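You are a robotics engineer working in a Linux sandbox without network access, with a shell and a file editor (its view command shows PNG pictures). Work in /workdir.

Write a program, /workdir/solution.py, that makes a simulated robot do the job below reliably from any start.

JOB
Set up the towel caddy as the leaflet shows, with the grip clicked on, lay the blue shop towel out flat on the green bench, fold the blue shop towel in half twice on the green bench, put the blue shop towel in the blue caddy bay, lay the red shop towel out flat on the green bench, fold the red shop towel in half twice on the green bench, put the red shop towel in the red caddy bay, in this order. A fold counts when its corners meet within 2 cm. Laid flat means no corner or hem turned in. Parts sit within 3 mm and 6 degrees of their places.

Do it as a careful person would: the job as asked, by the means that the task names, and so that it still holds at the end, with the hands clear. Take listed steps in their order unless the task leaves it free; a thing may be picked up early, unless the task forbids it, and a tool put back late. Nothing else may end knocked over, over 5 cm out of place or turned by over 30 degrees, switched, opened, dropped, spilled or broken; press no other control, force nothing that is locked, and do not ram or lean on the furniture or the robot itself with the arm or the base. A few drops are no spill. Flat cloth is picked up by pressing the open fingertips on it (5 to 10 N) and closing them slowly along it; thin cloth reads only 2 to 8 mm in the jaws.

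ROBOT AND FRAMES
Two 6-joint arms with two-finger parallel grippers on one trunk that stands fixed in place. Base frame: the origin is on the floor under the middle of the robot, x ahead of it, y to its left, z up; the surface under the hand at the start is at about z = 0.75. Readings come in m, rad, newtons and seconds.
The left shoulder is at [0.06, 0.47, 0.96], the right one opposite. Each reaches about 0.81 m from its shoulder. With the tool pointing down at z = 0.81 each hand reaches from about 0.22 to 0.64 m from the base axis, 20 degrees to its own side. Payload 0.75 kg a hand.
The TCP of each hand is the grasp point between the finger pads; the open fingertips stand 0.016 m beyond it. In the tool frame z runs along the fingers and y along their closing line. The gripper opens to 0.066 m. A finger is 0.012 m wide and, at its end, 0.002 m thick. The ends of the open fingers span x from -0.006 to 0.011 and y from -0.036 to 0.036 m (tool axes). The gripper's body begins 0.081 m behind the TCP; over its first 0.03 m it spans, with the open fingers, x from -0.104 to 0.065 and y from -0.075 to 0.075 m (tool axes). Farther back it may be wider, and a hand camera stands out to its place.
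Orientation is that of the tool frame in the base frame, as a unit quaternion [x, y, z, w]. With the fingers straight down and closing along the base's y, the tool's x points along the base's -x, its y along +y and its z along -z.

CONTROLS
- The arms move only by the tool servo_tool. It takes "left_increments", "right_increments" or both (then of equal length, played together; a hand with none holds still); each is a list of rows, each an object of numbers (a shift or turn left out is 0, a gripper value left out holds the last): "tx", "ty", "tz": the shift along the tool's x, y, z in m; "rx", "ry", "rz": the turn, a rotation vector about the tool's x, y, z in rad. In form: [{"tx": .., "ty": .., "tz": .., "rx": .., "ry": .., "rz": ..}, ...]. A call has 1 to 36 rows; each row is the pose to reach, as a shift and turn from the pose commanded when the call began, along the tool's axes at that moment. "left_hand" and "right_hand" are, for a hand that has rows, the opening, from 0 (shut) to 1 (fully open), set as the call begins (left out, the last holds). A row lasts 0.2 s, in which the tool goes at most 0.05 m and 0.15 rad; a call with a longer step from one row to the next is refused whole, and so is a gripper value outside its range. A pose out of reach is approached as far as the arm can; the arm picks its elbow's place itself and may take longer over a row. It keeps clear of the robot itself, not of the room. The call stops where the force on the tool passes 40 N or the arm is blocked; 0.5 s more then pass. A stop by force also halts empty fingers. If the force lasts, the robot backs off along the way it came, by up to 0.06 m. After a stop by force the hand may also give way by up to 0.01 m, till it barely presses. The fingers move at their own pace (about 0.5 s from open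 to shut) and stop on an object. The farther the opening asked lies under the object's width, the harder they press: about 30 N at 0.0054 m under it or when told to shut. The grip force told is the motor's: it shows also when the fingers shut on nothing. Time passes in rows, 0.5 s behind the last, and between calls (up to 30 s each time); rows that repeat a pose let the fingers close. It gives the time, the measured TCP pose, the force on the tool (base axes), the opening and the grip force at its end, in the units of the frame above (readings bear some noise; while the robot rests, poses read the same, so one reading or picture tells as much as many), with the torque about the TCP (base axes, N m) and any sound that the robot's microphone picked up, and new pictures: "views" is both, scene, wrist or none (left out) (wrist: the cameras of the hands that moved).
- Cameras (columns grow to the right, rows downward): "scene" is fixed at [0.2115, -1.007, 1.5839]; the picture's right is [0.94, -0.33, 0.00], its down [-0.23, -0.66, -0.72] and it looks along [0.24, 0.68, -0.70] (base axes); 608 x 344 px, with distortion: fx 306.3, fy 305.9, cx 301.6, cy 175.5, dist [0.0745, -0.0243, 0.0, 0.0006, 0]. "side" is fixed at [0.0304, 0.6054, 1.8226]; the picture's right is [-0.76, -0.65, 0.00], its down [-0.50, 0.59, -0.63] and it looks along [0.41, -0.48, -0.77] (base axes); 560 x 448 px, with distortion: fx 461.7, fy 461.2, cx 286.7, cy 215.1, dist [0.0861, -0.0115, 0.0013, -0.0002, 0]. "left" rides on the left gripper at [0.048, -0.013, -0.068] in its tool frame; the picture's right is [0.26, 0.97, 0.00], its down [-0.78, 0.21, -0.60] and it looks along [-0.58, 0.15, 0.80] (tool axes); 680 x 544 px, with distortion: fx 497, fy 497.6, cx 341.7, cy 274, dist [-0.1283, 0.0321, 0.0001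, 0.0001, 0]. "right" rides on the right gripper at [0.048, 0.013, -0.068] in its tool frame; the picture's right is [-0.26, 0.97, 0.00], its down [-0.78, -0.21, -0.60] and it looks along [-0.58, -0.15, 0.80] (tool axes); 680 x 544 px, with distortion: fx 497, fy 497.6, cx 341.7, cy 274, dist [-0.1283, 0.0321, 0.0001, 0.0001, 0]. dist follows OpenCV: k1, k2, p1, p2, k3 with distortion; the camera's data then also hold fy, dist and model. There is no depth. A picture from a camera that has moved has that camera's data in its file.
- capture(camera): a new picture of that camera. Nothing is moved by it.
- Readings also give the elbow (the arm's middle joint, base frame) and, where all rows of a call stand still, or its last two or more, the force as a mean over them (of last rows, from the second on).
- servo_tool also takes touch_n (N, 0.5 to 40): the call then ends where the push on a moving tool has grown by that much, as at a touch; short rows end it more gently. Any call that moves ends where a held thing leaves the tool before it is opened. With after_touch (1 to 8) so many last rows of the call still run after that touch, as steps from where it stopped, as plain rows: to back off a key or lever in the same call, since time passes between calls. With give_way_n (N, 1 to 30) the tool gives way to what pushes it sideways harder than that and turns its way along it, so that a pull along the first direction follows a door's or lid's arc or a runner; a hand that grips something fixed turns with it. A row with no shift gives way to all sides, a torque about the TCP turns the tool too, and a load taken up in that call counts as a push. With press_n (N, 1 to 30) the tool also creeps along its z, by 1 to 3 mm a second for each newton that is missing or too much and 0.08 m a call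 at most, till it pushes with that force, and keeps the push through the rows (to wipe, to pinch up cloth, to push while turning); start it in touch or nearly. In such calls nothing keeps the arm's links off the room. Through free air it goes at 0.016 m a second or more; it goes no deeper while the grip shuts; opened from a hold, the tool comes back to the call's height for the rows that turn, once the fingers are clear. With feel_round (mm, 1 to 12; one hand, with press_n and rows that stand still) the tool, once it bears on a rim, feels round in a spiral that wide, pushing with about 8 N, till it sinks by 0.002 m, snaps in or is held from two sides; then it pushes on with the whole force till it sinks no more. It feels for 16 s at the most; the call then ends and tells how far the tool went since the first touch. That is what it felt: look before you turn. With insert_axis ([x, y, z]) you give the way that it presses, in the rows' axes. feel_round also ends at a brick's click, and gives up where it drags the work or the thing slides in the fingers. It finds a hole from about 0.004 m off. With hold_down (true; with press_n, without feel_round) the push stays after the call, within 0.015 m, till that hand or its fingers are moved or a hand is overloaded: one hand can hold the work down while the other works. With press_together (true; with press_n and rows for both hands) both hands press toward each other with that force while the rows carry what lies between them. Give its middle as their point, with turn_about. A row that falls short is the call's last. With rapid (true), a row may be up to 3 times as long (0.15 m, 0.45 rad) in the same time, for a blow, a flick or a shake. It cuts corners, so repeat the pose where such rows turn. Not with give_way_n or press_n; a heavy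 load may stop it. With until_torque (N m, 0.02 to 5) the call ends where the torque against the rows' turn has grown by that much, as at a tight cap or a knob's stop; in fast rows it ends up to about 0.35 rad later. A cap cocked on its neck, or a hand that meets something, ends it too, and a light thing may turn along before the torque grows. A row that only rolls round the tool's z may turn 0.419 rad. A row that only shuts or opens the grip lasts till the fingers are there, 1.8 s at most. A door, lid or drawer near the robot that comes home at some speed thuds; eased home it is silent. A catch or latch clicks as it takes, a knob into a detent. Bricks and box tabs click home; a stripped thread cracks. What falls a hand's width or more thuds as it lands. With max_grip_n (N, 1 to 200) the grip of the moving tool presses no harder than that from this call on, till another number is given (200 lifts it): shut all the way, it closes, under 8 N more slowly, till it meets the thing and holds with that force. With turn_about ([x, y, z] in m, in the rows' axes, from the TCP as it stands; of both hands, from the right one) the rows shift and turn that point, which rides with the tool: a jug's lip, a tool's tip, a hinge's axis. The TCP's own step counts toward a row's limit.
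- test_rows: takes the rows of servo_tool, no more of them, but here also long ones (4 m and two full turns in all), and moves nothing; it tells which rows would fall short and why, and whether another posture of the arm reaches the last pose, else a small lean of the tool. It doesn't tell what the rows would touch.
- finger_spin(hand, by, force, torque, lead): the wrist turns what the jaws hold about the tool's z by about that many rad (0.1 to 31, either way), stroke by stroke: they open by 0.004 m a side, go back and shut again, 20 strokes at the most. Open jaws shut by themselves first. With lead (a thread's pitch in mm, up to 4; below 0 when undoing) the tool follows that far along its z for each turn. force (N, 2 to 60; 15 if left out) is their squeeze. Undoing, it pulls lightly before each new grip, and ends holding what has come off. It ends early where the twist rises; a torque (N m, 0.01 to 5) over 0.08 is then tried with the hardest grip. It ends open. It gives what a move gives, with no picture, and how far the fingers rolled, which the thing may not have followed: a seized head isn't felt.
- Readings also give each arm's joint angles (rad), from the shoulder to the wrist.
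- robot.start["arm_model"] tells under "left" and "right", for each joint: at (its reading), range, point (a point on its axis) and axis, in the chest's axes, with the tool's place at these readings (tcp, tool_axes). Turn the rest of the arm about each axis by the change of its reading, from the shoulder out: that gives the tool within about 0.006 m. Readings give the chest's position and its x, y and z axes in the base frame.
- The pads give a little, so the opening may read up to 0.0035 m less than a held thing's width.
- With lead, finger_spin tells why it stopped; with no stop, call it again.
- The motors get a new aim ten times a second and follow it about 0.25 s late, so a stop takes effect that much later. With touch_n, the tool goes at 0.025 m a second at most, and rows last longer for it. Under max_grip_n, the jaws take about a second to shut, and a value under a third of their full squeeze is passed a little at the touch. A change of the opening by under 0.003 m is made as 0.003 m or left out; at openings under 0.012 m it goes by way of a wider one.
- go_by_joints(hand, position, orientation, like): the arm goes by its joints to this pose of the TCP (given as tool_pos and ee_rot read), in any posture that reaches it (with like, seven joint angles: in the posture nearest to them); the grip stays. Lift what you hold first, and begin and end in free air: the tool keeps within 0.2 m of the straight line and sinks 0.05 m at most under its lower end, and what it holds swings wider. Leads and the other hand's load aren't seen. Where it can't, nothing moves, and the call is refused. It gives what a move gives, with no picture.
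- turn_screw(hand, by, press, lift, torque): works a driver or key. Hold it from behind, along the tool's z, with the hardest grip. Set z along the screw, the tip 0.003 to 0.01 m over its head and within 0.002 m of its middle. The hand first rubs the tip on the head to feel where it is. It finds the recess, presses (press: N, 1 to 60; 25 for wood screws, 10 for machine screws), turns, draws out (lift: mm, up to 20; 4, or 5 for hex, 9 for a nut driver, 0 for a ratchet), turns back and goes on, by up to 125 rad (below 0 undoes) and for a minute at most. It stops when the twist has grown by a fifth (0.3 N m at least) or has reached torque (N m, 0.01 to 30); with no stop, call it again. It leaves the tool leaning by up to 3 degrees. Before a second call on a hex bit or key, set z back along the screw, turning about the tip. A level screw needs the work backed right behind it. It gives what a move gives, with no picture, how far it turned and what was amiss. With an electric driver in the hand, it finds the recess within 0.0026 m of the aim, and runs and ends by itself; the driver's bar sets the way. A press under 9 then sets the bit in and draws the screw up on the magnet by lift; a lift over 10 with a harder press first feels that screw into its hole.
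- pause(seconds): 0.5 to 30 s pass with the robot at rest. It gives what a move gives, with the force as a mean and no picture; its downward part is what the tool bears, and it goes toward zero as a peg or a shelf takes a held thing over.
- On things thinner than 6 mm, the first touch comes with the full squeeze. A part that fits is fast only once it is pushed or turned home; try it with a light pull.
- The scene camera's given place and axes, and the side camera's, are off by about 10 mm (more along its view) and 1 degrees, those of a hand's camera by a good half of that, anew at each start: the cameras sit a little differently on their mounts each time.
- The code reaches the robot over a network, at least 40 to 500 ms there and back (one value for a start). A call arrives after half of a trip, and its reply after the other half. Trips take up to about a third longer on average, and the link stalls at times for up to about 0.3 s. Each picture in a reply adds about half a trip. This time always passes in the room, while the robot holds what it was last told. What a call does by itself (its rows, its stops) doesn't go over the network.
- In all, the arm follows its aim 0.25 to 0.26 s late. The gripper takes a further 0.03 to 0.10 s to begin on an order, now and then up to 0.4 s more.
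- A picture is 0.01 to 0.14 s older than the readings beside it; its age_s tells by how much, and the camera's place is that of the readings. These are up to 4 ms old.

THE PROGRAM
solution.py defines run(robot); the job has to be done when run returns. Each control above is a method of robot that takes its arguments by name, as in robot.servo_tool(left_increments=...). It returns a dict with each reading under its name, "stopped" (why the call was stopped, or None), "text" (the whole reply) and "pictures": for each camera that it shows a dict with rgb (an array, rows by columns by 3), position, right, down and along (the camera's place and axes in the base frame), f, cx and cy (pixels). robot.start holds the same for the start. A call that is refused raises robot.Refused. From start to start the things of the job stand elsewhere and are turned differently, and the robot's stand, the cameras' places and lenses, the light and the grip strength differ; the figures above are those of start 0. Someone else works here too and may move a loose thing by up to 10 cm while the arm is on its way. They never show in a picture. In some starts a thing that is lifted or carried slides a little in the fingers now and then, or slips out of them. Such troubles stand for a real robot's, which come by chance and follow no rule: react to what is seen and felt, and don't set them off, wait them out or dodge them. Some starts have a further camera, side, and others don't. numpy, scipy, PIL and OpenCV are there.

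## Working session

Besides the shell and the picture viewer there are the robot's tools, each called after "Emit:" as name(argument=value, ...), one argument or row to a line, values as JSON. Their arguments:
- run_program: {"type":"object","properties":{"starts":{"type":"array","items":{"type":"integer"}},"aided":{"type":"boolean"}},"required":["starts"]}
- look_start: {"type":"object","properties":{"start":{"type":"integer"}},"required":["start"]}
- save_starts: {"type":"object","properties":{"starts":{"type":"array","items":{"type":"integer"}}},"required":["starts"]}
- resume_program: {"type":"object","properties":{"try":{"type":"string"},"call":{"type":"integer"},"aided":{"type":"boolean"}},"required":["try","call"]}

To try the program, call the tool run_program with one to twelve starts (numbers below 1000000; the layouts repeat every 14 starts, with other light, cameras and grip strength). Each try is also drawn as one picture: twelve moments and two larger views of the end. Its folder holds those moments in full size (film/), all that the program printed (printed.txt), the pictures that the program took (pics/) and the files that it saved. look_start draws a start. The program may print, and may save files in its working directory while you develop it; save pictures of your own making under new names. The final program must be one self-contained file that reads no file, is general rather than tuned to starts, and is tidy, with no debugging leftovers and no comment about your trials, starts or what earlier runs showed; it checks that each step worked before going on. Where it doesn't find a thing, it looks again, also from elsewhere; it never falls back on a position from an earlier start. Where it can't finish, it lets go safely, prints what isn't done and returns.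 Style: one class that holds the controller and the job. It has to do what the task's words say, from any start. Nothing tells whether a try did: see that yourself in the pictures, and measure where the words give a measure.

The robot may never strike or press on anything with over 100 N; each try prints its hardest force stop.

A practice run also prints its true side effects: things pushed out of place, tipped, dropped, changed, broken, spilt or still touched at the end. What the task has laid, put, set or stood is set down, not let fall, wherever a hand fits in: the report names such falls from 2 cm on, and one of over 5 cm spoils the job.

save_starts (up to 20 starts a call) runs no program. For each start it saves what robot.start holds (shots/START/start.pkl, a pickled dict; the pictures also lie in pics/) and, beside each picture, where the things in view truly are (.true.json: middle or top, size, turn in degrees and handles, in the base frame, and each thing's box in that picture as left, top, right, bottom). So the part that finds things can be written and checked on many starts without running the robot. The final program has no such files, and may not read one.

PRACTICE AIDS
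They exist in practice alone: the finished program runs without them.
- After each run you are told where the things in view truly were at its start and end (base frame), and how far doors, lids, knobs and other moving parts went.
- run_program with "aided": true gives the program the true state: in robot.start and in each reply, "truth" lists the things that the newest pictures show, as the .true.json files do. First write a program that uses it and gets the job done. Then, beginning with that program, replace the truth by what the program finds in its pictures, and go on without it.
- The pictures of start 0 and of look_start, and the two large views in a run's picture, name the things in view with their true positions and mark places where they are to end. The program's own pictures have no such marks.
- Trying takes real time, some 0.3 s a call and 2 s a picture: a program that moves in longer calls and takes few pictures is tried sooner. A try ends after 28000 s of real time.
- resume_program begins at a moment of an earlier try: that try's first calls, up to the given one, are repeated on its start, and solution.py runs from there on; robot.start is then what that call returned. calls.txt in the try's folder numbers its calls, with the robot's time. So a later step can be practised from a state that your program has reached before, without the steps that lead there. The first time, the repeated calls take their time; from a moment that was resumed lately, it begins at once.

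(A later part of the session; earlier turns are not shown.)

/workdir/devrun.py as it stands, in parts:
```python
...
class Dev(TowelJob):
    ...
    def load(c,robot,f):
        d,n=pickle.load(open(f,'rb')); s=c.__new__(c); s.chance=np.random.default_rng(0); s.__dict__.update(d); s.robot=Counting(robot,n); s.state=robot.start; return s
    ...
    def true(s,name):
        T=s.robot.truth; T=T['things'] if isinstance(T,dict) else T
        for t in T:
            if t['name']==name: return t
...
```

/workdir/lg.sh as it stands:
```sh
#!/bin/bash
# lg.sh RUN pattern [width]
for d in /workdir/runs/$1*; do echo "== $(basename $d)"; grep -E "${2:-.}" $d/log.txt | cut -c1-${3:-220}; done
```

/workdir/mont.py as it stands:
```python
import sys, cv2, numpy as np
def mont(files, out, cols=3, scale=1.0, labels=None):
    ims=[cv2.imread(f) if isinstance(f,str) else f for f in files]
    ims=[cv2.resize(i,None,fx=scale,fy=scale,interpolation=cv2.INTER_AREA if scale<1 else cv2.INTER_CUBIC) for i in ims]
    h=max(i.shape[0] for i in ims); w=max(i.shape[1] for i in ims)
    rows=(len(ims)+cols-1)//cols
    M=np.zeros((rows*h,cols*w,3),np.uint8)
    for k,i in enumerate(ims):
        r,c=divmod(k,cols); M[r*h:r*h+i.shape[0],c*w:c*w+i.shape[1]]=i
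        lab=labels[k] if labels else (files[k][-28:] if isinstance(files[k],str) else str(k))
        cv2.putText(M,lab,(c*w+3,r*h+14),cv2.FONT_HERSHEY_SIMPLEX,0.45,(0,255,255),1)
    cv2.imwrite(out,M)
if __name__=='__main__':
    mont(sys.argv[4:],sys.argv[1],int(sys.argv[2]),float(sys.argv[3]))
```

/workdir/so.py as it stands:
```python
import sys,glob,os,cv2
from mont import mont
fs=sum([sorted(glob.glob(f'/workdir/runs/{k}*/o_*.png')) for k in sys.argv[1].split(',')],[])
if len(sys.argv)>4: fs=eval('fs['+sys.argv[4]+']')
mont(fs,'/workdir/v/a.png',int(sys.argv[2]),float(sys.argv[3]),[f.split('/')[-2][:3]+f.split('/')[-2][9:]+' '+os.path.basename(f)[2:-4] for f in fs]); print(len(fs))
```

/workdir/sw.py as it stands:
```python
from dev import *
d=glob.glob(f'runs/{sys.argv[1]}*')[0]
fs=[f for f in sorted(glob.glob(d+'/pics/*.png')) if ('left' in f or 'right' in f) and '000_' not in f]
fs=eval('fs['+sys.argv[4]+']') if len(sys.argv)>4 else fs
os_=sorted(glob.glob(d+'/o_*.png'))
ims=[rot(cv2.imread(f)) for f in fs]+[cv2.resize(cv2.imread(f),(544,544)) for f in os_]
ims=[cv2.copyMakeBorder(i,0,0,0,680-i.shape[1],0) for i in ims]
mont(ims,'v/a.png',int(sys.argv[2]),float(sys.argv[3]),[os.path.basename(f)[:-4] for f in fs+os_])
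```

Emit:
run_program(
  starts=[15,16,17,19,20,21,22,23,26,27],
  aided=true,
)

```text
start 15: the program ran to its end; ended at 354 s after 202 calls; force stops 0; side effects: none; picture: runs/041_start15/film.png
truly, at the start (base frame, m): towel caddy middle [0.417, -0.382, 0.772], turned -82.0 degrees; caddy divider middle [0.605, -0.355, 0.792], turned -82.0 degrees; blue name clip middle [0.28, -0.401, 0.776], turned -82.0 degrees; red name clip middle [0.375, -0.388, 0.776], turned -82.0 degrees; divider grip middle [0.466, -0.375, 0.769], turned -82.0 degrees; blue shop towel middle [0.297, 0.231, 0.768], its own corners [[0.32, 0.31, 0.751], [0.263, 0.245, 0.751], [0.245, 0.111, 0.751], [0.38, 0.222, 0.751]], 24% lying open; green bench top [0.52, -0.05, 0.75], turned -90.0 degrees; blue caddy bay top [0.318, -0.396, 0.756], turned -82.0 degrees; red shop towel middle [0.499, 0.257, 0.767], its own corners [[0.396, 0.22, 0.752], [0.456, 0.223, 0.751], [0.594, 0.3, 0.751], [0.478, 0.359, 0.751]], 28% lying open; red caddy bay top [0.51, -0.369, 0.756], turned -82.0 degrees
truly, at the end (base frame, m): towel caddy middle [0.414, -0.382, 0.772], turned -82.0 degrees; caddy divider middle [0.415, -0.382, 0.792], turned -82.0 degrees; blue name clip middle [0.213, -0.409, 0.785], turned -82.0 degrees; red name clip middle [0.615, -0.354, 0.785], turned -82.0 degrees; divider grip middle [0.415, -0.382, 0.829], turned -82.0 degrees; blue shop towel middle [0.466, -0.005, 0.76], its own corners [[0.534, 0.146, 0.761], [0.342, 0.0, 0.754], [0.54, -0.15, 0.761], [0.468, 0.026, 0.751]], 44% lying open; green bench top [0.52, -0.05, 0.75], turned -90.0 degrees; blue caddy bay top [0.315, -0.395, 0.756], turned -82.0 degrees; red shop towel middle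 [0.499, 0.257, 0.767], its own corners [[0.396, 0.22, 0.752], [0.456, 0.223, 0.751], [0.594, 0.3, 0.751], [0.478, 0.359, 0.751]], 28% lying open; red caddy bay top [0.508, -0.369, 0.756], turned -82.0 degrees; mug middle [0.39, -0.77, 0.972], turned -120.0 degrees; mug middle [0.57, -0.75, 0.972], turned -160.0 degrees
FAILED see log

start 16: the program ran to its end; ended at 331 s after 202 calls; force stops 0; side effects: none; picture: runs/041_start16/film.png
truly, at the start (base frame, m): towel caddy middle [0.427, -0.388, 0.772], turned -96.0 degrees; caddy divider middle [0.616, -0.408, 0.792], turned -96.0 degrees; blue name clip middle [0.29, -0.374, 0.776], turned -96.0 degrees; red name clip middle [0.385, -0.384, 0.776], turned -96.0 degrees; divider grip middle [0.477, -0.393, 0.769], turned -96.0 degrees; blue shop towel middle [0.297, 0.231, 0.768], its own corners [[0.32, 0.31, 0.751], [0.263, 0.245, 0.751], [0.245, 0.111, 0.751], [0.38, 0.222, 0.751]], 24% lying open; green bench top [0.52, -0.05, 0.75], turned -90.0 degrees; blue caddy bay top [0.328, -0.378, 0.756], turned -96.0 degrees; red shop towel middle [0.499, 0.257, 0.767], its own corners [[0.396, 0.22, 0.752], [0.456, 0.223, 0.751], [0.594, 0.3, 0.751], [0.478, 0.359, 0.751]], 28% lying open; red caddy bay top [0.52, -0.398, 0.756], turned -96.0 degrees; mug middle [0.39, -0.77, 0.972], turned -120.0 degrees; towel caddy leaflet middle [0.759, -0.38, 0.883], turned -90.0 degrees; mug middle [0.57, -0.75, 0.972], turned -160.0 degrees
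truly, at the end (base frame, m): towel caddy middle [0.425, -0.388, 0.772], turned -95.0 degrees; caddy divider middle [0.426, -0.389, 0.792], turned -95.0 degrees; blue name clip middle [0.223, -0.37, 0.785], turned -95.0 degrees; red name clip middle [0.627, -0.407, 0.785], turned -95.0 degrees; divider grip middle [0.426, -0.389, 0.829], turned -95.0 degrees; blue shop towel middle [0.47, -0.011, 0.76], its own corners [[0.533, 0.144, 0.751], [0.345, -0.025, 0.76], [0.546, -0.152, 0.768], [0.451, 0.024, 0.751]], 45% lying open; green bench top [0.52, -0.05, 0.75], turned -90.0 degrees; blue caddy bay top [0.326, -0.379, 0.756], turned -95.0 degrees; red shop towel middle [0.499, 0.257, 0.767], its own corners [[0.396, 0.22, 0.752], [0.456, 0.223, 0.751], [0.594, 0.3, 0.751], [0.478, 0.359, 0.751]], 28% lying open; red caddy bay top [0.519, -0.397, 0.756], turned -95.0 degrees; mug middle [0.39, -0.77, 0.972], turned -120.0 degrees; mug middle [0.57, -0.75, 0.972], turned -160.0 degrees
FAILED see log

start 17: the program ran to its end; ended at 313 s after 219 calls; force stops 0; side effects: none; picture: runs/041_start17/film.png
truly, at the start (base frame, m): towel caddy middle [0.408, -0.375, 0.772], turned -91.0 degrees; caddy divider middle [0.598, -0.376, 0.792], turned -91.0 degrees; blue name clip middle [0.27, -0.373, 0.776], turned -91.0 degrees; red name clip middle [0.366, -0.374, 0.776], turned -91.0 degrees; divider grip middle [0.458, -0.375, 0.769], turned -91.0 degrees; blue shop towel middle [0.297, 0.231, 0.768], its own corners [[0.32, 0.31, 0.751], [0.263, 0.245, 0.751], [0.245, 0.111, 0.751], [0.38, 0.222, 0.751]], 24% lying open; green bench top [0.52, -0.05, 0.75], turned -90.0 degrees; blue caddy bay top [0.308, -0.374, 0.756],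 turned -91.0 degrees; red shop towel middle [0.499, 0.257, 0.767], its own corners [[0.396, 0.22, 0.752], [0.456, 0.223, 0.751], [0.594, 0.3, 0.751], [0.478, 0.359, 0.751]], 28% lying open; red caddy bay top [0.502, -0.376, 0.756], turned -91.0 degrees
truly, at the end (base frame, m): towel caddy middle [0.405, -0.375, 0.772], turned -91.0 degrees; caddy divider middle [0.405, -0.375, 0.792], turned -91.0 degrees; blue name clip middle [0.201, -0.372, 0.785], turned -91.0 degrees; red name clip middle [0.608, -0.378, 0.785], turned -90.0 degrees; divider grip middle [0.405, -0.375, 0.829], turned -91.0 degrees; blue shop towel middle [0.467, -0.017, 0.762], its own corners [[0.532, 0.137, 0.753], [0.344, -0.015, 0.755], [0.537, -0.155, 0.761], [0.47, 0.023, 0.751]], 40% lying open; green bench top [0.52, -0.05, 0.75], turned -90.0 degrees; blue caddy bay top [0.305, -0.374, 0.756], turned -91.0 degrees; red shop towel middle [0.499, 0.257, 0.767], its own corners [[0.396, 0.22, 0.752], [0.456, 0.223, 0.751], [0.594, 0.3, 0.751], [0.478, 0.359, 0.751]], 28% lying open; red caddy bay top [0.499, -0.376, 0.756], turned -91.0 degrees; mug middle [0.39, -0.77, 0.972], turned -120.0 degrees; mug middle [0.57, -0.75, 0.972], turned -160.0 degrees
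FAILED see log

start 19: the program ran to its end; ended at 319 s after 201 calls; force stops 0; side effects: none; picture: runs/041_start19/film.png
truly, at the start (base frame, m): towel caddy middle [0.402, -0.376, 0.772], turned -94.0 degrees; caddy divider middle [0.591, -0.388, 0.792], turned -94.0 degrees; blue name clip middle [0.264, -0.368, 0.776], turned -94.0 degrees; red name clip middle [0.36, -0.374, 0.776], turned -94.0 degrees; divider grip middle [0.452, -0.38, 0.769], turned -94.0 degrees; blue shop towel middle [0.297, 0.231, 0.768], its own corners [[0.32, 0.31, 0.751], [0.263, 0.245, 0.751], [0.245, 0.111, 0.751], [0.38, 0.222, 0.751]], 24% lying open; green bench top [0.52, -0.05, 0.75], turned -90.0 degrees; blue caddy bay top [0.302, -0.37, 0.756], turned -94.0 degrees; red shop towel middle [0.499, 0.257, 0.767], its own corners [[0.396, 0.22, 0.752], [0.456, 0.223, 0.751], [0.594, 0.3, 0.751], [0.478, 0.359, 0.751]], 28% lying open; red caddy bay top [0.495, -0.382, 0.756], turned -94.0 degrees; towel caddy leaflet middle [0.759, -0.38, 0.883], turned -90.0 degrees
truly, at the end (base frame, m): towel caddy middle [0.398, -0.377, 0.772], turned -94.0 degrees; caddy divider middle [0.399, -0.377, 0.792], turned -94.0 degrees; blue name clip middle [0.195, -0.363, 0.785], turned -94.0 degrees; red name clip middle [0.601, -0.389, 0.785], turned -94.0 degrees; divider grip middle [0.399, -0.377, 0.829], turned -94.0 degrees; blue shop towel middle [0.466, -0.015, 0.759], its own corners [[0.544, 0.137, 0.751], [0.34, -0.021, 0.755], [0.543, -0.16, 0.76], [0.476, 0.006, 0.751]], 45% lying open; green bench top [0.52, -0.05, 0.75], turned -90.0 degrees; blue caddy bay top [0.299, -0.37, 0.756], turned -94.0 degrees; red shop towel middle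 [0.499, 0.257, 0.767], its own corners [[0.396, 0.22, 0.752], [0.456, 0.223, 0.751], [0.594, 0.3, 0.751], [0.478, 0.359, 0.751]], 28% lying open; red caddy bay top [0.492, -0.383, 0.756], turned -94.0 degrees; mug middle [0.39, -0.77, 0.972], turned -120.0 degrees; mug middle [0.57, -0.75, 0.972], turned -160.0 degrees
FAILED see log

start 20: the program ran to its end; ended at 636 s after 414 calls; force stops 0; side effects: none; picture: runs/041_start20/film.png
truly, at the start (base frame, m): towel caddy middle [0.406, -0.4, 0.772], turned -89.0 degrees; caddy divider middle [0.596, -0.398, 0.792], turned -89.0 degrees; blue name clip middle [0.268, -0.401, 0.776], turned -89.0 degrees; red name clip middle [0.364, -0.4, 0.776], turned -89.0 degrees; divider grip middle [0.456, -0.399, 0.769], turned -89.0 degrees; blue shop towel middle [0.297, 0.231, 0.768], its own corners [[0.32, 0.31, 0.751], [0.263, 0.245, 0.751], [0.245, 0.111, 0.751], [0.38, 0.222, 0.751]], 24% lying open; green bench top [0.52, -0.05, 0.75], turned -90.0 degrees; blue caddy bay top [0.306, -0.401, 0.756], turned -89.0 degrees; red shop towel middle [0.499, 0.257, 0.767], its own corners [[0.396, 0.22, 0.752], [0.456, 0.223, 0.751], [0.594, 0.3, 0.751], [0.478, 0.359, 0.751]], 28% lying open; red caddy bay top [0.5, -0.399, 0.756], turned -89.0 degrees; towel caddy leaflet middle [0.739, -0.416, 0.883], turned -91.0 degrees
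truly, at the end (base frame, m): towel caddy middle [0.405, -0.399, 0.772], turned -90.0 degrees; caddy divider middle [0.405, -0.4, 0.792], turned -90.0 degrees; blue name clip middle [0.202, -0.4, 0.785], turned -90.0 degrees; red name clip middle [0.609, -0.397, 0.785], turned -90.0 degrees; divider grip middle [0.405, -0.4, 0.829], turned -90.0 degrees; blue shop towel middle [0.305, -0.391, 0.763], its own corners [[0.361, -0.311, 0.757], [0.363, -0.34, 0.763], [0.388, -0.363, 0.76], [0.37, -0.327, 0.774]], 27% lying open; green bench top [0.52, -0.05, 0.75], turned -90.0 degrees; blue caddy bay top [0.305, -0.4, 0.756], turned -90.0 degrees; red shop towel middle [0.45, -0.003, 0.755], its own corners [[0.538, -0.156, 0.763], [0.323, -0.085, 0.751], [0.384, 0.172, 0.751], [0.458, 0.08, 0.761]], 72% lying open; red caddy bay top [0.499, -0.398, 0.756], turned -90.0 degrees; mug middle [0.39, -0.77, 0.972], turned -120.0 degrees; mug middle [0.57, -0.75, 0.972], turned -160.0 degrees
FAILED see log

start 21: the program ran to its end; ended at 316 s after 201 calls; force stops 0; side effects: none; picture: runs/041_start21/film.png
truly, at the start (base frame, m): towel caddy middle [0.422, -0.408, 0.772], turned -100.0 degrees; caddy divider middle [0.61, -0.44, 0.792], turned -100.0 degrees; blue name clip middle [0.286, -0.384, 0.776], turned -100.0 degrees; red name clip middle [0.381, -0.4, 0.776], turned -100.0 degrees; divider grip middle [0.472, -0.416, 0.769], turned -100.0 degrees; blue shop towel middle [0.297, 0.231, 0.768], its own corners [[0.32, 0.31, 0.751], [0.263, 0.245, 0.751], [0.245, 0.111, 0.751], [0.38, 0.222, 0.751]], 24% lying open; green bench top [0.52, -0.05, 0.75], turned -90.0 degrees; blue caddy bay top [0.324, -0.391, 0.756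], turned -100.0 degrees; red shop towel middle [0.499, 0.257, 0.767], its own corners [[0.396, 0.22, 0.752], [0.456, 0.223, 0.751], [0.594, 0.3, 0.751], [0.478, 0.359, 0.751]], 28% lying open; red caddy bay top [0.515, -0.424, 0.756], turned -100.0 degrees; towel caddy leaflet middle [0.759, -0.38, 0.883], turned -90.0 degrees; mug middle [0.39, -0.77, 0.972], turned -120.0 degrees
truly, at the end (base frame, m): towel caddy middle [0.42, -0.407, 0.772], turned -100.0 degrees; caddy divider middle [0.42, -0.408, 0.792], turned -100.0 degrees; blue name clip middle [0.219, -0.373, 0.785], turned -100.0 degrees; red name clip middle [0.619, -0.442, 0.785], turned -100.0 degrees; divider grip middle [0.42, -0.408, 0.829], turned -100.0 degrees; blue shop towel middle [0.297, 0.231, 0.768], its own corners [[0.32, 0.31, 0.751], [0.263, 0.245, 0.751], [0.245, 0.111, 0.751], [0.38, 0.222, 0.751]], 24% lying open; green bench top [0.52, -0.05, 0.75], turned -90.0 degrees; blue caddy bay top [0.321, -0.39, 0.756], turned -100.0 degrees; red shop towel middle [0.469, -0.008, 0.754], its own corners [[0.575, -0.168, 0.766], [0.356, -0.092, 0.751], [0.382, 0.162, 0.751], [0.46, 0.072, 0.752]], 75% lying open; red caddy bay top [0.512, -0.423, 0.756], turned -100.0 degrees; mug middle [0.39, -0.77, 0.972], turned -120.0 degrees; mug middle [0.57, -0.75, 0.972], turned -160.0 degrees
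FAILED see log

start 22: the program ran to its end; ended at 450 s after 242 calls; force stops 3, the hardest at 40 N; side effects: none; picture: runs/041_start22/film.png
truly, at the start (base frame, m): towel caddy middle [0.422, -0.39, 0.772], turned -95.0 degrees; caddy divider middle [0.611, -0.407, 0.792], turned -95.0 degrees; blue name clip middle [0.285, -0.377, 0.776], turned -95.0 degrees; red name clip middle [0.38, -0.386, 0.776], turned -95.0 degrees; divider grip middle [0.472, -0.394, 0.769], turned -95.0 degrees; blue shop towel middle [0.297, 0.231, 0.768], its own corners [[0.32, 0.31, 0.751], [0.263, 0.245, 0.751], [0.245, 0.111, 0.751], [0.38, 0.222, 0.751]], 24% lying open; blue caddy bay top [0.322, -0.381, 0.756], turned -95.0 degrees; red shop towel middle [0.499, 0.257, 0.767], its own corners [[0.396, 0.22, 0.752], [0.456, 0.223, 0.751], [0.594, 0.3, 0.751], [0.478, 0.359, 0.751]], 28% lying open; red caddy bay top [0.516, -0.398, 0.756], turned -95.0 degrees; towel caddy leaflet middle [0.759, -0.38, 0.883], turned -90.0 degrees; mug middle [0.39, -0.77, 0.972], turned -120.0 degrees
truly, at the end (base frame, m): towel caddy middle [0.418, -0.39, 0.772], turned -95.0 degrees; caddy divider middle [0.419, -0.389, 0.792], turned -95.0 degrees; blue name clip middle [0.281, -0.378, 0.776], turned -95.0 degrees; red name clip middle [0.585, -0.412, 0.763], turned -79.0 degrees; divider grip middle [0.419, -0.389, 0.829], turned -95.0 degrees; blue shop towel middle [0.297, 0.231, 0.768], its own corners [[0.32, 0.31, 0.751], [0.263, 0.245, 0.751], [0.244, 0.113, 0.751], [0.38, 0.222, 0.751]], 24% lying open; green bench top [0.52, -0.05, 0.75], turned -90.0 degrees; blue caddy bay top [0.319, -0.381, 0.756], turned -95.0 degrees; red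 shop towel middle [0.402, 0.022, 0.757], its own corners [[0.287, 0.097, 0.754], [0.276, -0.098, 0.752], [0.545, -0.082, 0.759], [0.449, 0.077, 0.752]], 74% lying open; red caddy bay top [0.512, -0.398, 0.756], turned -95.0 degrees; mug middle [0.39, -0.77, 0.972], turned -120.0 degrees; mug middle [0.57, -0.75, 0.972], turned -160.0 degrees
FAILED see log

start 23: the program ran to its end; ended at 324 s after 228 calls; force stops 3, the hardest at 42 N; side effects: none; picture: runs/041_start23/film.png
truly, at the start (base frame, m): towel caddy middle [0.417, -0.402, 0.772], turned -100.0 degrees; caddy divider middle [0.604, -0.435, 0.792], turned -100.0 degrees; blue name clip middle [0.281, -0.378, 0.776], turned -100.0 degrees; red name clip middle [0.375, -0.395, 0.776], turned -100.0 degrees; divider grip middle [0.466, -0.411, 0.769], turned -100.0 degrees; blue shop towel middle [0.297, 0.231, 0.768], its own corners [[0.32, 0.31, 0.751], [0.263, 0.245, 0.751], [0.245, 0.111, 0.751], [0.38, 0.222, 0.751]], 24% lying open; green bench top [0.52, -0.05, 0.75], turned -90.0 degrees; blue caddy bay top [0.318, -0.385, 0.756], turned -100.0 degrees; red shop towel middle [0.499, 0.257, 0.767], its own corners [[0.396, 0.22, 0.752], [0.456, 0.223, 0.751], [0.594, 0.3, 0.751], [0.478, 0.359, 0.751]], 28% lying open; red caddy bay top [0.509, -0.418, 0.756], turned -100.0 degrees; towel caddy leaflet middle [0.756, -0.386, 0.883], turned -90.0 degrees; mug middle [0.39, -0.77, 0.972], turned -120.0 degrees; mug middle [0.57, -0.75, 0.972], turned -160.0 degrees
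truly, at the end (base frame, m): towel caddy middle [0.412, -0.403, 0.772], turned -100.0 degrees; caddy divider middle [0.413, -0.403, 0.792], turned -100.0 degrees; blue name clip middle [0.212, -0.37, 0.785], turned -100.0 degrees; red name clip middle [0.612, -0.438, 0.785], turned -100.0 degrees; divider grip middle [0.413, -0.403, 0.829], turned -100.0 degrees; blue shop towel middle [0.297, 0.231, 0.768], its own corners [[0.32, 0.31, 0.751], [0.263, 0.245, 0.751], [0.246, 0.11, 0.751], [0.38, 0.222, 0.751]], 24% lying open; green bench top [0.52, -0.05, 0.75], turned -90.0 degrees; blue caddy bay top [0.313, -0.386, 0.756], turned -100.0 degrees; red shop towel middle [0.397, 0.011, 0.754], its own corners [[0.251, 0.098, 0.758], [0.267, -0.109, 0.761], [0.538, -0.115, 0.761], [0.457, 0.068, 0.752]], 85% lying open; red caddy bay top [0.505, -0.419, 0.756], turned -100.0 degrees; mug middle [0.39, -0.77, 0.972], turned -120.0 degrees; mug middle [0.57, -0.75, 0.972], turned -160.0 degrees
FAILED see log

start 26: the program ran to its end; ended at 317 s after 199 calls; force stops 0; side effects: none; picture: runs/041_start26/film.png
truly, at the start (base frame, m): towel caddy middle [0.406, -0.404, 0.772], turned -95.0 degrees; caddy divider middle [0.595, -0.419, 0.792], turned -95.0 degrees; blue name clip middle [0.268, -0.393, 0.776], turned -95.0 degrees; red name clip middle [0.364, -0.401, 0.776], turned -95.0 degrees; divider grip middle [0.456, -0.408, 0.769], turned -95.0 degrees; blue shop towel middle [0.296, 0.231, 0.768], its own corners [[0.32, 0.31, 0.751], [0.263, 0.245, 0.751], [0.245, 0.111, 0.751], [0.38, 0.222, 0.751]], 24% lying open; green bench top [0.52, -0.05, 0.75], turned -90.0 degrees; blue caddy bay top [0.306, -0.396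, 0.756], turned -95.0 degrees; red shop towel middle [0.499, 0.257, 0.767], its own corners [[0.396, 0.221, 0.752], [0.456, 0.223, 0.751], [0.594, 0.3, 0.751], [0.478, 0.359, 0.751]], 28% lying open; red caddy bay top [0.5, -0.411, 0.756], turned -95.0 degrees; mug middle [0.39, -0.77, 0.972], turned -120.0 degrees; towel caddy leaflet middle [0.754, -0.357, 0.883], turned -91.0 degrees
truly, at the end (base frame, m): towel caddy middle [0.402, -0.404, 0.772], turned -95.0 degrees; caddy divider middle [0.403, -0.404, 0.792], turned -95.0 degrees; blue name clip middle [0.2, -0.388, 0.785], turned -95.0 degrees; red name clip middle [0.605, -0.419, 0.785], turned -95.0 degrees; divider grip middle [0.403, -0.404, 0.829], turned -94.0 degrees; blue shop towel middle [0.296, 0.231, 0.768], its own corners [[0.32, 0.31, 0.751], [0.263, 0.245, 0.751], [0.245, 0.111, 0.751], [0.38, 0.222, 0.751]], 24% lying open; green bench top [0.52, -0.05, 0.75], turned -90.0 degrees; blue caddy bay top [0.303, -0.396, 0.756], turned -95.0 degrees; red shop towel middle [0.425, 0.009, 0.763], its own corners [[0.325, -0.056, 0.76], [0.373, -0.035, 0.754], [0.56, 0.05, 0.753], [0.431, 0.119, 0.752]], 34% lying open; red caddy bay top [0.496, -0.412, 0.756], turned -95.0 degrees; mug middle [0.39, -0.77, 0.972], turned -120.0 degrees; mug middle [0.57, -0.75, 0.972], turned -160.0 degrees
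FAILED see log

start 27: the program ran to its end; ended at 506 s after 312 calls; force stops 2, the hardest at 42 N; side effects: none; picture: runs/041_start27/film.png
truly, at the start (base frame, m): towel caddy middle [0.405, -0.379, 0.772], turned -97.0 degrees; caddy divider middle [0.594, -0.402, 0.792], turned -97.0 degrees; blue name clip middle [0.268, -0.363, 0.776], turned -97.0 degrees; red name clip middle [0.364, -0.374, 0.776], turned -97.0 degrees; divider grip middle [0.455, -0.385, 0.769], turned -97.0 degrees; blue shop towel middle [0.296, 0.231, 0.768], its own corners [[0.32, 0.31, 0.751], [0.263, 0.245, 0.751], [0.245, 0.111, 0.751], [0.38, 0.222, 0.751]], 24% lying open; green bench top [0.52, -0.05, 0.75], turned -90.0 degrees; blue caddy bay top [0.306, -0.367, 0.756], turned -97.0 degrees; red shop towel middle [0.499, 0.257, 0.767], its own corners [[0.396, 0.221, 0.752], [0.456, 0.223, 0.751], [0.594, 0.3, 0.751], [0.478, 0.359, 0.751]], 28% lying open; red caddy bay top [0.499, -0.391, 0.756], turned -97.0 degrees; towel caddy leaflet middle [0.746, -0.374, 0.883], turned -91.0 degrees; mug middle [0.39, -0.77, 0.972], turned -120.0 degrees
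truly, at the end (base frame, m): towel caddy middle [0.405, -0.379, 0.772], turned -97.0 degrees; caddy divider middle [0.405, -0.379, 0.792], turned -97.0 degrees; blue name clip middle [0.182, -0.355, 0.77], turned -89.0 degrees; red name clip middle [0.606, -0.404, 0.785], turned -97.0 degrees; divider grip middle [0.405, -0.379, 0.829], turned -97.0 degrees; blue shop towel middle [0.296, 0.231, 0.768], its own corners [[0.32, 0.31, 0.751], [0.263, 0.245, 0.751], [0.245, 0.111, 0.751], [0.38, 0.222, 0.751]], 24% lying open; green bench top [0.52, -0.05, 0.75], turned -90.0 degrees; blue caddy bay top [0.305, -0.367, 0.756], turned -97.0 degrees; red shop towel middle [0.455, -0.001, 0.754], its own corners [[0.549, -0.15, 0.761], [0.331, -0.079, 0.751], [0.389, 0.175, 0.751], [0.458, 0.085, 0.761]], 74% lying open; red caddy bay top [0.498, -0.391, 0.756], turned -97.0 degrees; mug middle [0.39, -0.77, 0.972], turned -120.0 degrees; mug middle [0.57, -0.75, 0.972], turned -160.0 degrees
FAILED see log
```

```bash
cd /workdir; python3 so.py 041 8 0.5; ./lg.sh 041_start20 'SEEN|TRUE|pinched|swept|width|pairs|slide|smooth' 250 | cut -c1-250
```

```text
41
== 041_start20
[0 0s] TUNE {'smooth': 2, 'bites': [0.03, 0.066], 'insets': [0.02, 0.02], 'ways': [[-1, 0.0, 0.515], [-1, 0.0, 0.5]], 'scoop': 0.054, 'tilt': 0.05, 'force': 4, 'release': 0.6, 'steps': 12, 'passes': 1}
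[168 253s] SEEN blue area 0.235 sides [214, 71, 228, 47] blur [6.1, 5.4, 5.5, 6.2] doubt [1.0, 1.2, 2.0, 2.8, 3.0] TRUE [[[320, 310, 1], [263, 245, 1], [245, 111, 1], [380, 222, 1]], 0.24, 0.808, 'maxd', 213]
[168 253s] pairs [[4.3, [0.367, 0.213], [0.263, 0.122], False], [5.3, [0.306, 0.319], [0.264, 0.124], False], [6.9, [0.303, 0.3], [0.359, 0.221], False]]
[176 262s] slide left 12 0.0 0.0 0.00242
[186 281s] SEEN blue area 0.262 sides [240, 83, 215, 33] blur [4.8, 3.8, 4.4, 3.8] doubt [0.8, 1.3, 2.5, 3.2, 3.5] TRUE [[[408, 132, 1], [364, 40, 2], [345, -92, 1], [491, 6, 1]], 0.27, 0.789, 'maxd', 233]
[186 281s] pairs [[3.7, [0.478, 0.000944], [0.365, -0.0803], False], [5.2, [0.393, 0.133], [0.366, -0.0774], True], [6.4, [0.397, 0.115], [0.471, 0.00998], False]]
[194 290s] slide left 13 54.5 0.0 0.00263
[204 307s] SEEN blue area 0.264 sides [47, 214, 108, 209] blur [7.5, 5.8, 3.3, 4.7] doubt [0.6, 1.0, 2.4, 3.5, 3.9] TRUE [[[286, 78, 1], [316, -11, 2], [410, -105, 1], [430, 72, 1]], 0.28, 0.786, 'maxd', 221]
[204 307s] pairs [[3.0, [0.427, 0.0554], [0.416, -0.0847], True], [5.3, [0.428, 0.0537], [0.442, -0.0447], True]]
[212 318s] pinched [[[0.283, -0.402, 0.0434], 0.0017, 0.5], [[-0.328, 2.4, 2.1], 0.0023, 0.45]]
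[226 344s] SEEN blue area 0.937 sides [264, 261, 261, 262] blur [1.5, 1.2, 0.9, 0.6] doubt [0.1, 1.0, 2.6, 3.2, 3.3] TRUE [[[303, 146, 1], [292, -121, 16], [547, -152, 8], [563, 113, 11]], 0.96, 0.766, 'maxd', 385]
[226 344s] smooth [0.1, 0.45]
[239 361s] swept [[[0.588, -0.457, 0.28], 0.0638], [[1.0, 1.6, 1.8], 0.0638]]
[240 363s] smooth [0.35, 0.4]
[253 378s] swept [[[-2.3, -1.5, -0.992], 0.064], [[-2.0, 3.8, 1.6], 0.0644]]
[262 394s] SEEN blue area 0.942 sides [269, 266, 268, 270] blur [1.0, 0.4, 1.8, 0.8] doubt [0.5, 0.8, 1.3, 1.8, 3.3] TRUE [[[292, 142, 1], [265, -126, 4], [529, -159, 6], [563, 109, 8]], 0.97, 0.759, 'maxd', 383]
[270 409s] pinched [[[-0.817, 0.276, -0.0742], 0.003, 0.35], [[-0.928, 1.9, 2.1], 0.0042, 0.35]]
[271 409s] TRUE pinched [[307, 146, 1], [277, -127, 3], [515, -159, 6], [551, 114, 7]] 0.89 0.767 maxd 369
[274 414s] TRUE hanging [[496, 127, 27], [479, -136, 23], [504, -155, 33], [512, 120, 27]] 0.13 0.911 maxd 282
[276 417s] TRUE laid [[381, 127, 1], [371, -132, 1], [383, -154, 5], [390, 121, 8]] 0.48 0.774 maxd 281
[276 417s] widths [0.0023, 0.0021]
[287 436s] SEEN blue area 0.496 sides [270, 128, 272, 136] blur [5.5, 2.9, 0.8, 1.7] doubt [0.3, 2.1, 2.3, 2.7, 3.2] TRUE [[[381, 125, 1], [370, -134, 1], [381, -155, 5], [390, 119, 8]], 0.5, 0.772, 'maxd', 280]
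[296 447s] slide right 13 -87.7 0.0 0.0
[305 463s] SEEN blue area 0.485 sides [271, 129, 273, 131] blur [7.5, 2.2, 1.3, 2.6] doubt [0.8, 1.7, 2.5, 3.5, 3.8] TRUE [[[551, -69, 1], [291, -77, 1], [271, -90, 5], [545, -79, 8]], 0.5, 0.771, 'maxd', 281]
[313 479s] pinched [[[2.3, -1.2, 0.305], 0.0038, 0.4], [[4.4, 1.5, 3.2], 0.0036, 0.7]]
[314 479s] TRUE pinched [[530, -65, 1], [320, -76, 1], [308, -92, 6], [520, -76, 8]] 0.4 0.776 maxd 224
[317 483s] TRUE hanging [[488, -54, 1], [501, -60, 21], [472, -94, 35], [508, -68, 11]] 0.09 0.897 maxd 55
[319 487s] TRUE laid [[412, -65, 1], [379, -69, 5], [353, -105, 2], [398, -80, 10]] 0.24 0.782 maxd 71
[319 487s] widths [0.0036, 0.0036]
[330 505s] SEEN blue area 0.273 sides [141, 118, 150, 122] blur [11.3, 11.3, 4.4, 3.0] doubt [1.5, 3.0, 3.2, 4.6, 7.1] TRUE [[[415, -66, 1], [383, -70, 5], [355, -106, 3], [402, -80, 11]], 0.27, 0.777, 'maxd', 72]
[344 524s] swept [[[-3.3, 1.9, 0.486], 0.0086]]
[345 524s] TRUE scooped [[415, -60, 1], [382, -65, 5], [354, -102, 7], [402, -75, 10]] 0.23 0.785 maxd 74
[350 530s] TRUE carried [[351, -214, 37], [353, -218, 65], [375, -240, 72], [357, -204, 54]] 0.08 0.932 maxd 50
[350 530s] width 0.0044
[352 535s] TRUE in bay [[360, -312, 7], [362, -340, 13], [388, -364, 10], [369, -327, 23]] 0.24 0.795 maxd 59
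[359 545s] SEEN blue area 0.27 sides [143, 135, 139, 135] blur [2.9, 0.0, 0.4, 0.1] doubt [0.6, 1.0, 1.0, 1.2, 1.7] TRUE [[[361, -311, 7], [363, -340, 13], [388, -363, 10], [370, -327, 24]], 0.27, 0.785, 'maxd', 59]
[374 569s] SEEN red area 0.27 sides [157, 158, 120, 130] blur [5.3, 13.5, 8.1, 3.1] doubt [0.5, 1.4, 1.6, 2.0, 2.3] TRUE [[[396, 220, 2], [456, 223, 1], [594, 300, 1], [478, 359, 1]], 0.28, 0.797, 'maxd', 214]
[374 569s] pairs [[4.1, [0.485, 0.336], [0.576, 0.306], False], [4.6, [0.46, 0.328], [0.58, 0.305], False], [5.3, [0.477, 0.343], [0.422, 0.235], False]]
[382 578s] slide left 12 0.0 0.0 0.00184
[392 598s] SEEN red area 0.305 sides [190, 160, 138, 128] blur [3.7, 9.6, 9.3, 2.7] doubt [0.4, 1.2, 1.2, 2.5, 3.6] TRUE [[[309, -42, 4], [369, -31, 3], [496, 73, 1], [421, 120, 1]], 0.32, 0.79, 'maxd', 220]
[392 598s] pairs [[3.4, [0.418, 0.105], [0.329, -0.0314], True], [4.6, [0.401, 0.0822], [0.33, -0.0299], True], [4.8, [0.427, 0.0969], [0.52, 0.0589], False]]
[400 610s] pinched [[[0.528, -0.218, 0.593], 0.0015, 0.35], [[2.1, -3.5, 0.773], 0.0019, 0.35]]
[414 636s] SEEN red area 0.7 sides [268, 227, 250, 171] blur [0.5, 3.3, 6.4, 0.2] doubt [0.3, 2.5, 3.1, 3.3, 3.4] TRUE [[[538, -156, 13], [323, -85, 1], [384, 172, 1], [458, 80, 11]], 0.72, 0.787, 'maxd', 363]
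```

View /workdir/v/a.png

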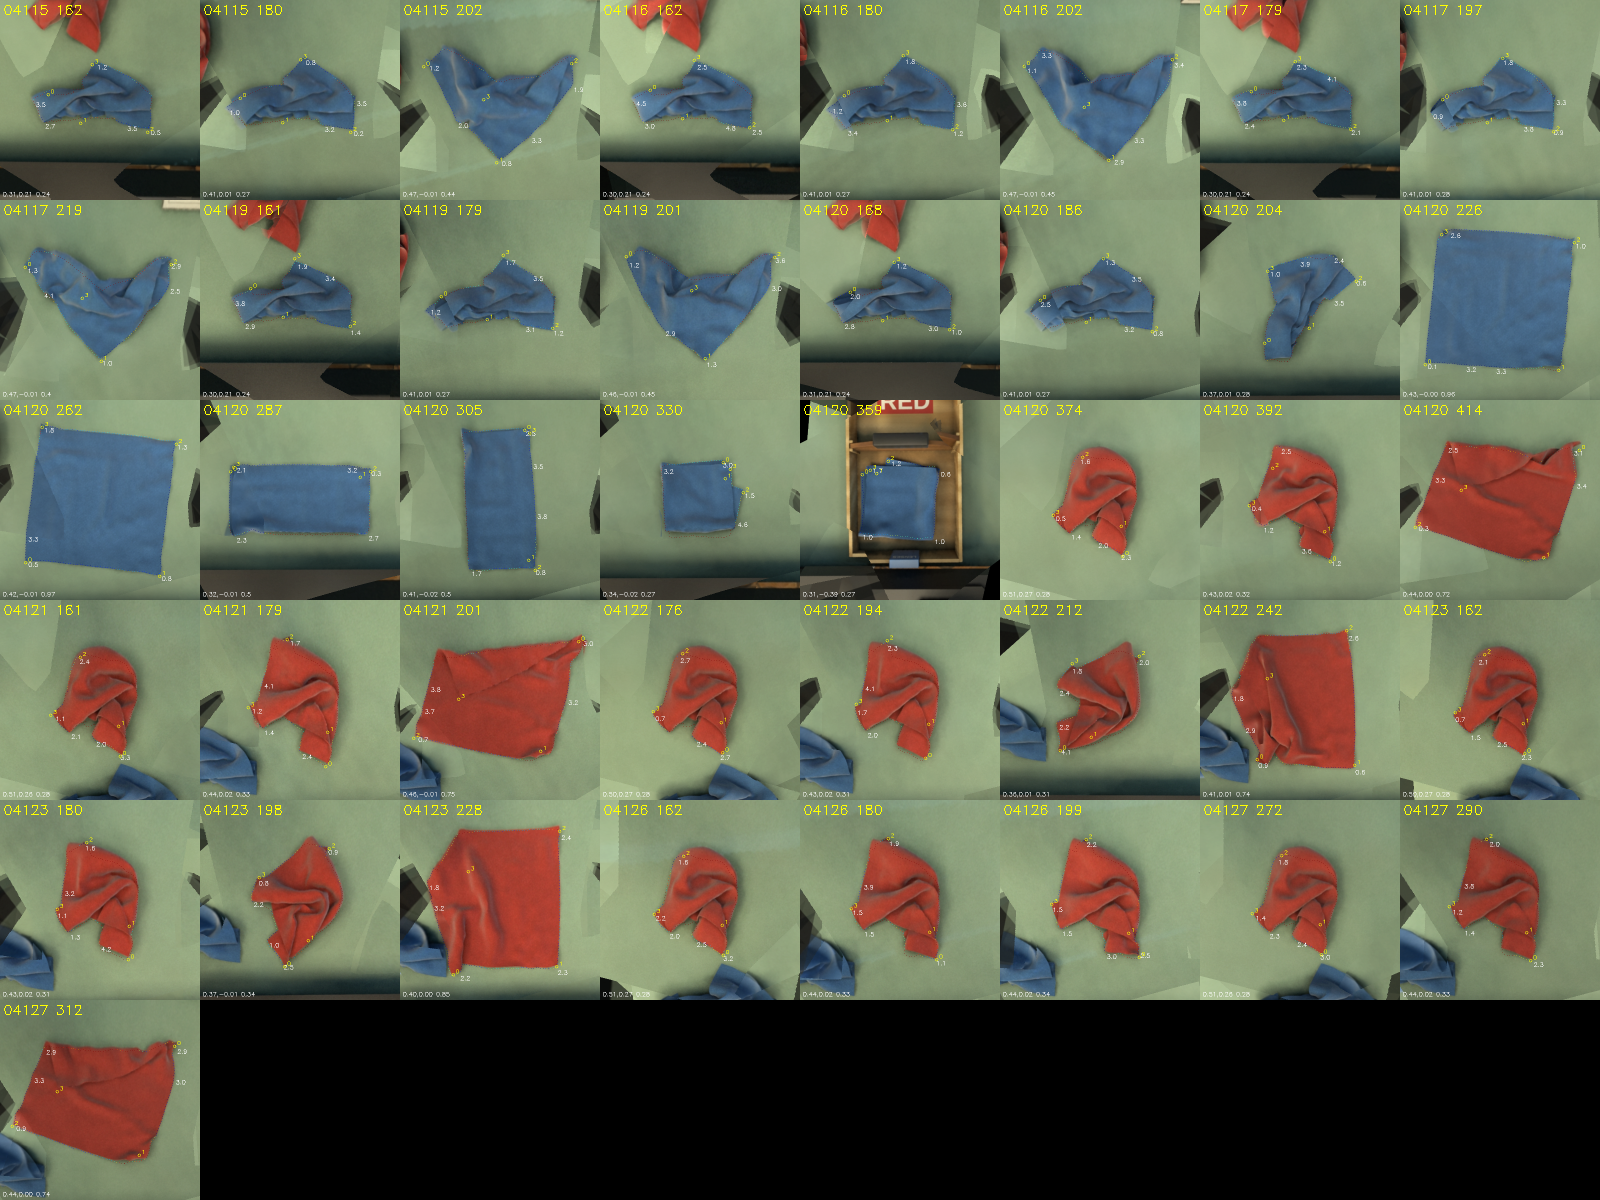

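```bash
cd /workdir && python3 -c "
import json
for t in json.load(open('shots/0/pics/000_side.true.json'))['things']:
    if 'shop' in t['name'] or 'bay' in t['name']: print(t)
d=json.load(open('shots/0/pics/000_side.true.json')); print({k:v for k,v in d.items() if k!='things'})"; for k in 15 17 21 22 23 26 27; do ./lg.sh 041_start$k 'pairs|pinched|hanging|TEXT.*(stop|left|heard)' 200 | tail -n +1 | cut -c1-200 | tail -7; done
```

```text
{'name': 'blue shop towel', 'centre': [0.297, 0.231, 0.768], 'corners': [[0.311, 0.111, 0.751], [0.3, 0.345, 0.757], [0.255, 0.323, 0.759], [0.245, 0.111, 0.751]], 'top_z': 0.808, 'own_corners': [[0.32, 0.31, 0.751], [0.263, 0.245, 0.751], [0.245, 0.111, 0.751], [0.38, 0.222, 0.751]], 'lies_open': 0.24, 'box': [269, 320, 322, 400]}
{'name': 'blue caddy bay', 'top': [0.318, -0.395, 0.756], 'size': [0.178, 0.178], 'yaw': -86.0}
{'name': 'red shop towel', 'centre': [0.499, 0.257, 0.767], 'corners': [[0.546, 0.196, 0.77], [0.596, 0.307, 0.756], [0.478, 0.359, 0.751], [0.396, 0.22, 0.752]], 'top_z': 0.797, 'own_corners': [[0.396, 0.22, 0.752], [0.456, 0.223, 0.751], [0.594, 0.3, 0.751], [0.478, 0.359, 0.751]], 'lies_open': 0.28, 'box': [192, 282, 274, 351]}
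{'name': 'red caddy bay', 'top': [0.511, -0.381, 0.756], 'size': [0.178, 0.178], 'yaw': -86.0}
{'time_s': 0.0}
== 041_start15
[80] TEXT ['heard: snap']
[162 279s] pairs [[3.6, [0.37, 0.209], [0.267, 0.119], False]]
[180 311s] pairs [[2.6, [0.478, 0.0], [0.365, -0.0811], False], [3.2, [0.396, 0.142], [0.366, -0.077], True], [4.2, [0.393, 0.138], [0.471, 0.00904], False]]
[188 325s] pinched [[[0.269, 0.698, 0.033], 0.0016, 0.2], [[2.6, -1.0, 1.4], 0.0023, 0.2]]
[189 328s] hanging [0.0016, 0.0023]
== 041_start17
[44] TEXT ['stopped in row 5 (right hand): the held thing left the tool; the commanded pose is now the measured one']
[97] TEXT ['heard: snap']
[179 250s] pairs [[6.8, [0.365, 0.215], [0.261, 0.124], False], [7.3, [0.275, 0.31], [0.263, 0.129], True], [8.5, [0.277, 0.32], [0.357, 0.221], False]]
[197 278s] pairs [[3.8, [0.387, 0.135], [0.368, -0.0763], True], [4.4, [0.389, 0.134], [0.472, 0.0133], False], [4.6, [0.48, 0.00487], [0.368, -0.0807], False]]
[205 288s] pinched [[[-1.2, 0.475, -2.3], 0.0026, 0.2], [[3.5, -2.1, 2.4], 0.0024, 0.2]]
[206 291s] hanging [0.0024, 0.0022]
== 041_start21
[79] TEXT ['heard: snap']
[161 242s] pairs [[5.6, [0.484, 0.33], [0.576, 0.3], False], [6.2, [0.461, 0.323], [0.579, 0.299], False], [6.9, [0.579, 0.299], [0.448, 0.257], False]]
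[179 271s] pairs [[5.5, [0.399, 0.0966], [0.547, 0.0501], False], [5.7, [0.418, 0.106], [0.352, 0.00628], True], [5.8, [0.429, 0.0977], [0.547, 0.0501], False]]
[187 288s] pinched [[[2.4, -1.3, 1.4], 0.0017, 0.6], [[1.8, 1.9, 2.2], 0.0053, 0.6]]
[188 292s] hanging [0.0015, 0.002]
[194 365s] pairs [[6.4, [0.384, 0.0853], [0.525, 0.0522], False], [6.6, [0.42, 0.087], [0.525, 0.0522], False]]
[212 396s] pairs [[6.3, [0.416, 0.0467], [0.442, -0.0547], True], [6.5, [0.394, 0.0736], [0.442, -0.0547], True], [6.6, [0.314, 0.0673], [0.415, 0.0626], False]]
[220 411s] pinched [[[-0.6, -2.9, 1.8], 0.0015, 0.55], [[2.3, 1.7, 3.7], 0.0035, 0.55]]
[221] TEXT ['stopped in row 9 (right hand): the force on the tool passed its limit at 40 N (the readings are from after the stop); the commanded pose is now the measured one']
[224] TEXT ['stopped in row 5 (right hand): the force on the tool passed its limit at 40 N (the readings are from after the stop); the commanded pose is now the measured one']
[224 418s] hanging [0.0014, 0.0017]
[228] TEXT ['stopped in row 4 (left hand): the force on the tool passed its limit at 40 N (the readings are from after the stop); the commanded pose is now the measured one']
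[180 252s] pairs [[4.4, [0.379, 0.0813], [0.524, 0.0565], False], [4.5, [0.412, 0.0861], [0.524, 0.0565], False]]
[198 277s] pairs [[3.4, [0.404, 0.0578], [0.467, -0.0456], True], [3.8, [0.399, 0.0707], [0.294, 0.0352], False], [4.5, [0.379, 0.0751], [0.467, -0.0456], True]]
[206 292s] pinched [[[-2.4, -5.6, 2.0], 0.005, 0.5], [[0.517, 2.4, 3.0], 0.0019, 0.55]]
[207] TEXT ['stopped in row 10 (right hand): the force on the tool passed its limit at 40 N (the readings are from after the stop); the commanded pose is now the measured one']
[210] TEXT ['stopped in row 5 (left hand): the force on the tool passed its limit at 42 N (the readings are from after the stop); the commanded pose is now the measured one']
[210 298s] hanging [0.0016, 0.0018]
[214] TEXT ['stopped in row 3 (left hand): the force on the tool passed its limit at 42 N (the readings are from after the stop); the commanded pose is now the measured one']
== 041_start26
[80] TEXT ['heard: snap']
[162 254s] pairs [[5.5, [0.46, 0.332], [0.576, 0.309], False], [6.0, [0.484, 0.337], [0.573, 0.309], False], [6.5, [0.577, 0.308], [0.445, 0.263], False]]
[180 285s] pairs [[4.6, [0.417, 0.105], [0.337, -0.0378], True], [4.9, [0.4, 0.0841], [0.337, -0.0363], True], [5.2, [0.397, 0.0951], [0.547, 0.0513], False]]
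[188 297s] pinched [[[-0.284, 0.96, -0.971], 0.0, 0.35], [[4.1, 0.0952, 2.4], 0.0027, 0.35]]
[114] TEXT ['heard: snap']
[175] TEXT ['stopped in row 17 (right hand): the force on the tool passed its limit at 40 N (the readings are from after the stop); the commanded pose is now the measured one']
[185] TEXT ['stopped in row 1 (right hand): the force on the tool passed its limit at 42 N (the readings are from after the stop); the commanded pose is now the measured one']
[272 433s] pairs [[5.3, [0.483, 0.334], [0.572, 0.305], False], [5.9, [0.459, 0.328], [0.575, 0.305], False], [6.8, [0.576, 0.305], [0.444, 0.26], False]]
[290 465s] pairs [[5.6, [0.398, 0.0933], [0.545, 0.0505], False], [5.7, [0.418, 0.104], [0.334, -0.0351], True], [5.9, [0.428, 0.0961], [0.545, 0.0505], False]]
[298 477s] pinched [[[0.392, -0.49, -0.506], 0.0017, 0.35], [[4.8, -2.7, 1.9], 0.0023, 0.35]]
[299 481s] hanging [0.0017, 0.002]
```

```bash
cd /workdir && python3 sw.py 041_start20 4 0.55 "-32:-14" >/dev/null; python3 - <<'E'
from dev import *
import glob
d='runs/041_start20'
print([os.path.basename(f) for f in sorted(glob.glob(d+'/pics/*'))][-60:])
E
```

```text
['357_side.json', '357_side.png', '360_side.json', '360_side.png', '362_side.json', '362_side.png', '369_right.json', '369_right.png', '372_left.json', '372_left.png', '374_left.json', '374_left.png', '376_right.json', '376_right.png', '380_right.json', '380_right.png', '390_side.json', '390_side.png', '391_right.json', '391_right.png', '394_right.json', '394_right.png', '395_side.json', '395_side.png', '397_side.json', '397_side.png', '402_right.json', '402_right.png', '404_right.json', '404_right.png', '407_right.json', '407_right.png', '410_left.json', '410_left.png', '412_left.json', '412_left.png', '415_right.json', '415_right.png',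 '418_left.json', '418_left.png', '420_left.json', '420_left.png', '423_left.json', '423_left.png', '434_right.json', '434_right.png', '437_left.json', '437_left.png', '439_left.json', '439_left.png', '443_left.json', '443_left.png', '444_right.json', '444_right.png', '457_right.json', '457_right.png', '460_left.json', '460_left.png', '462_left.json', '462_left.png']
```

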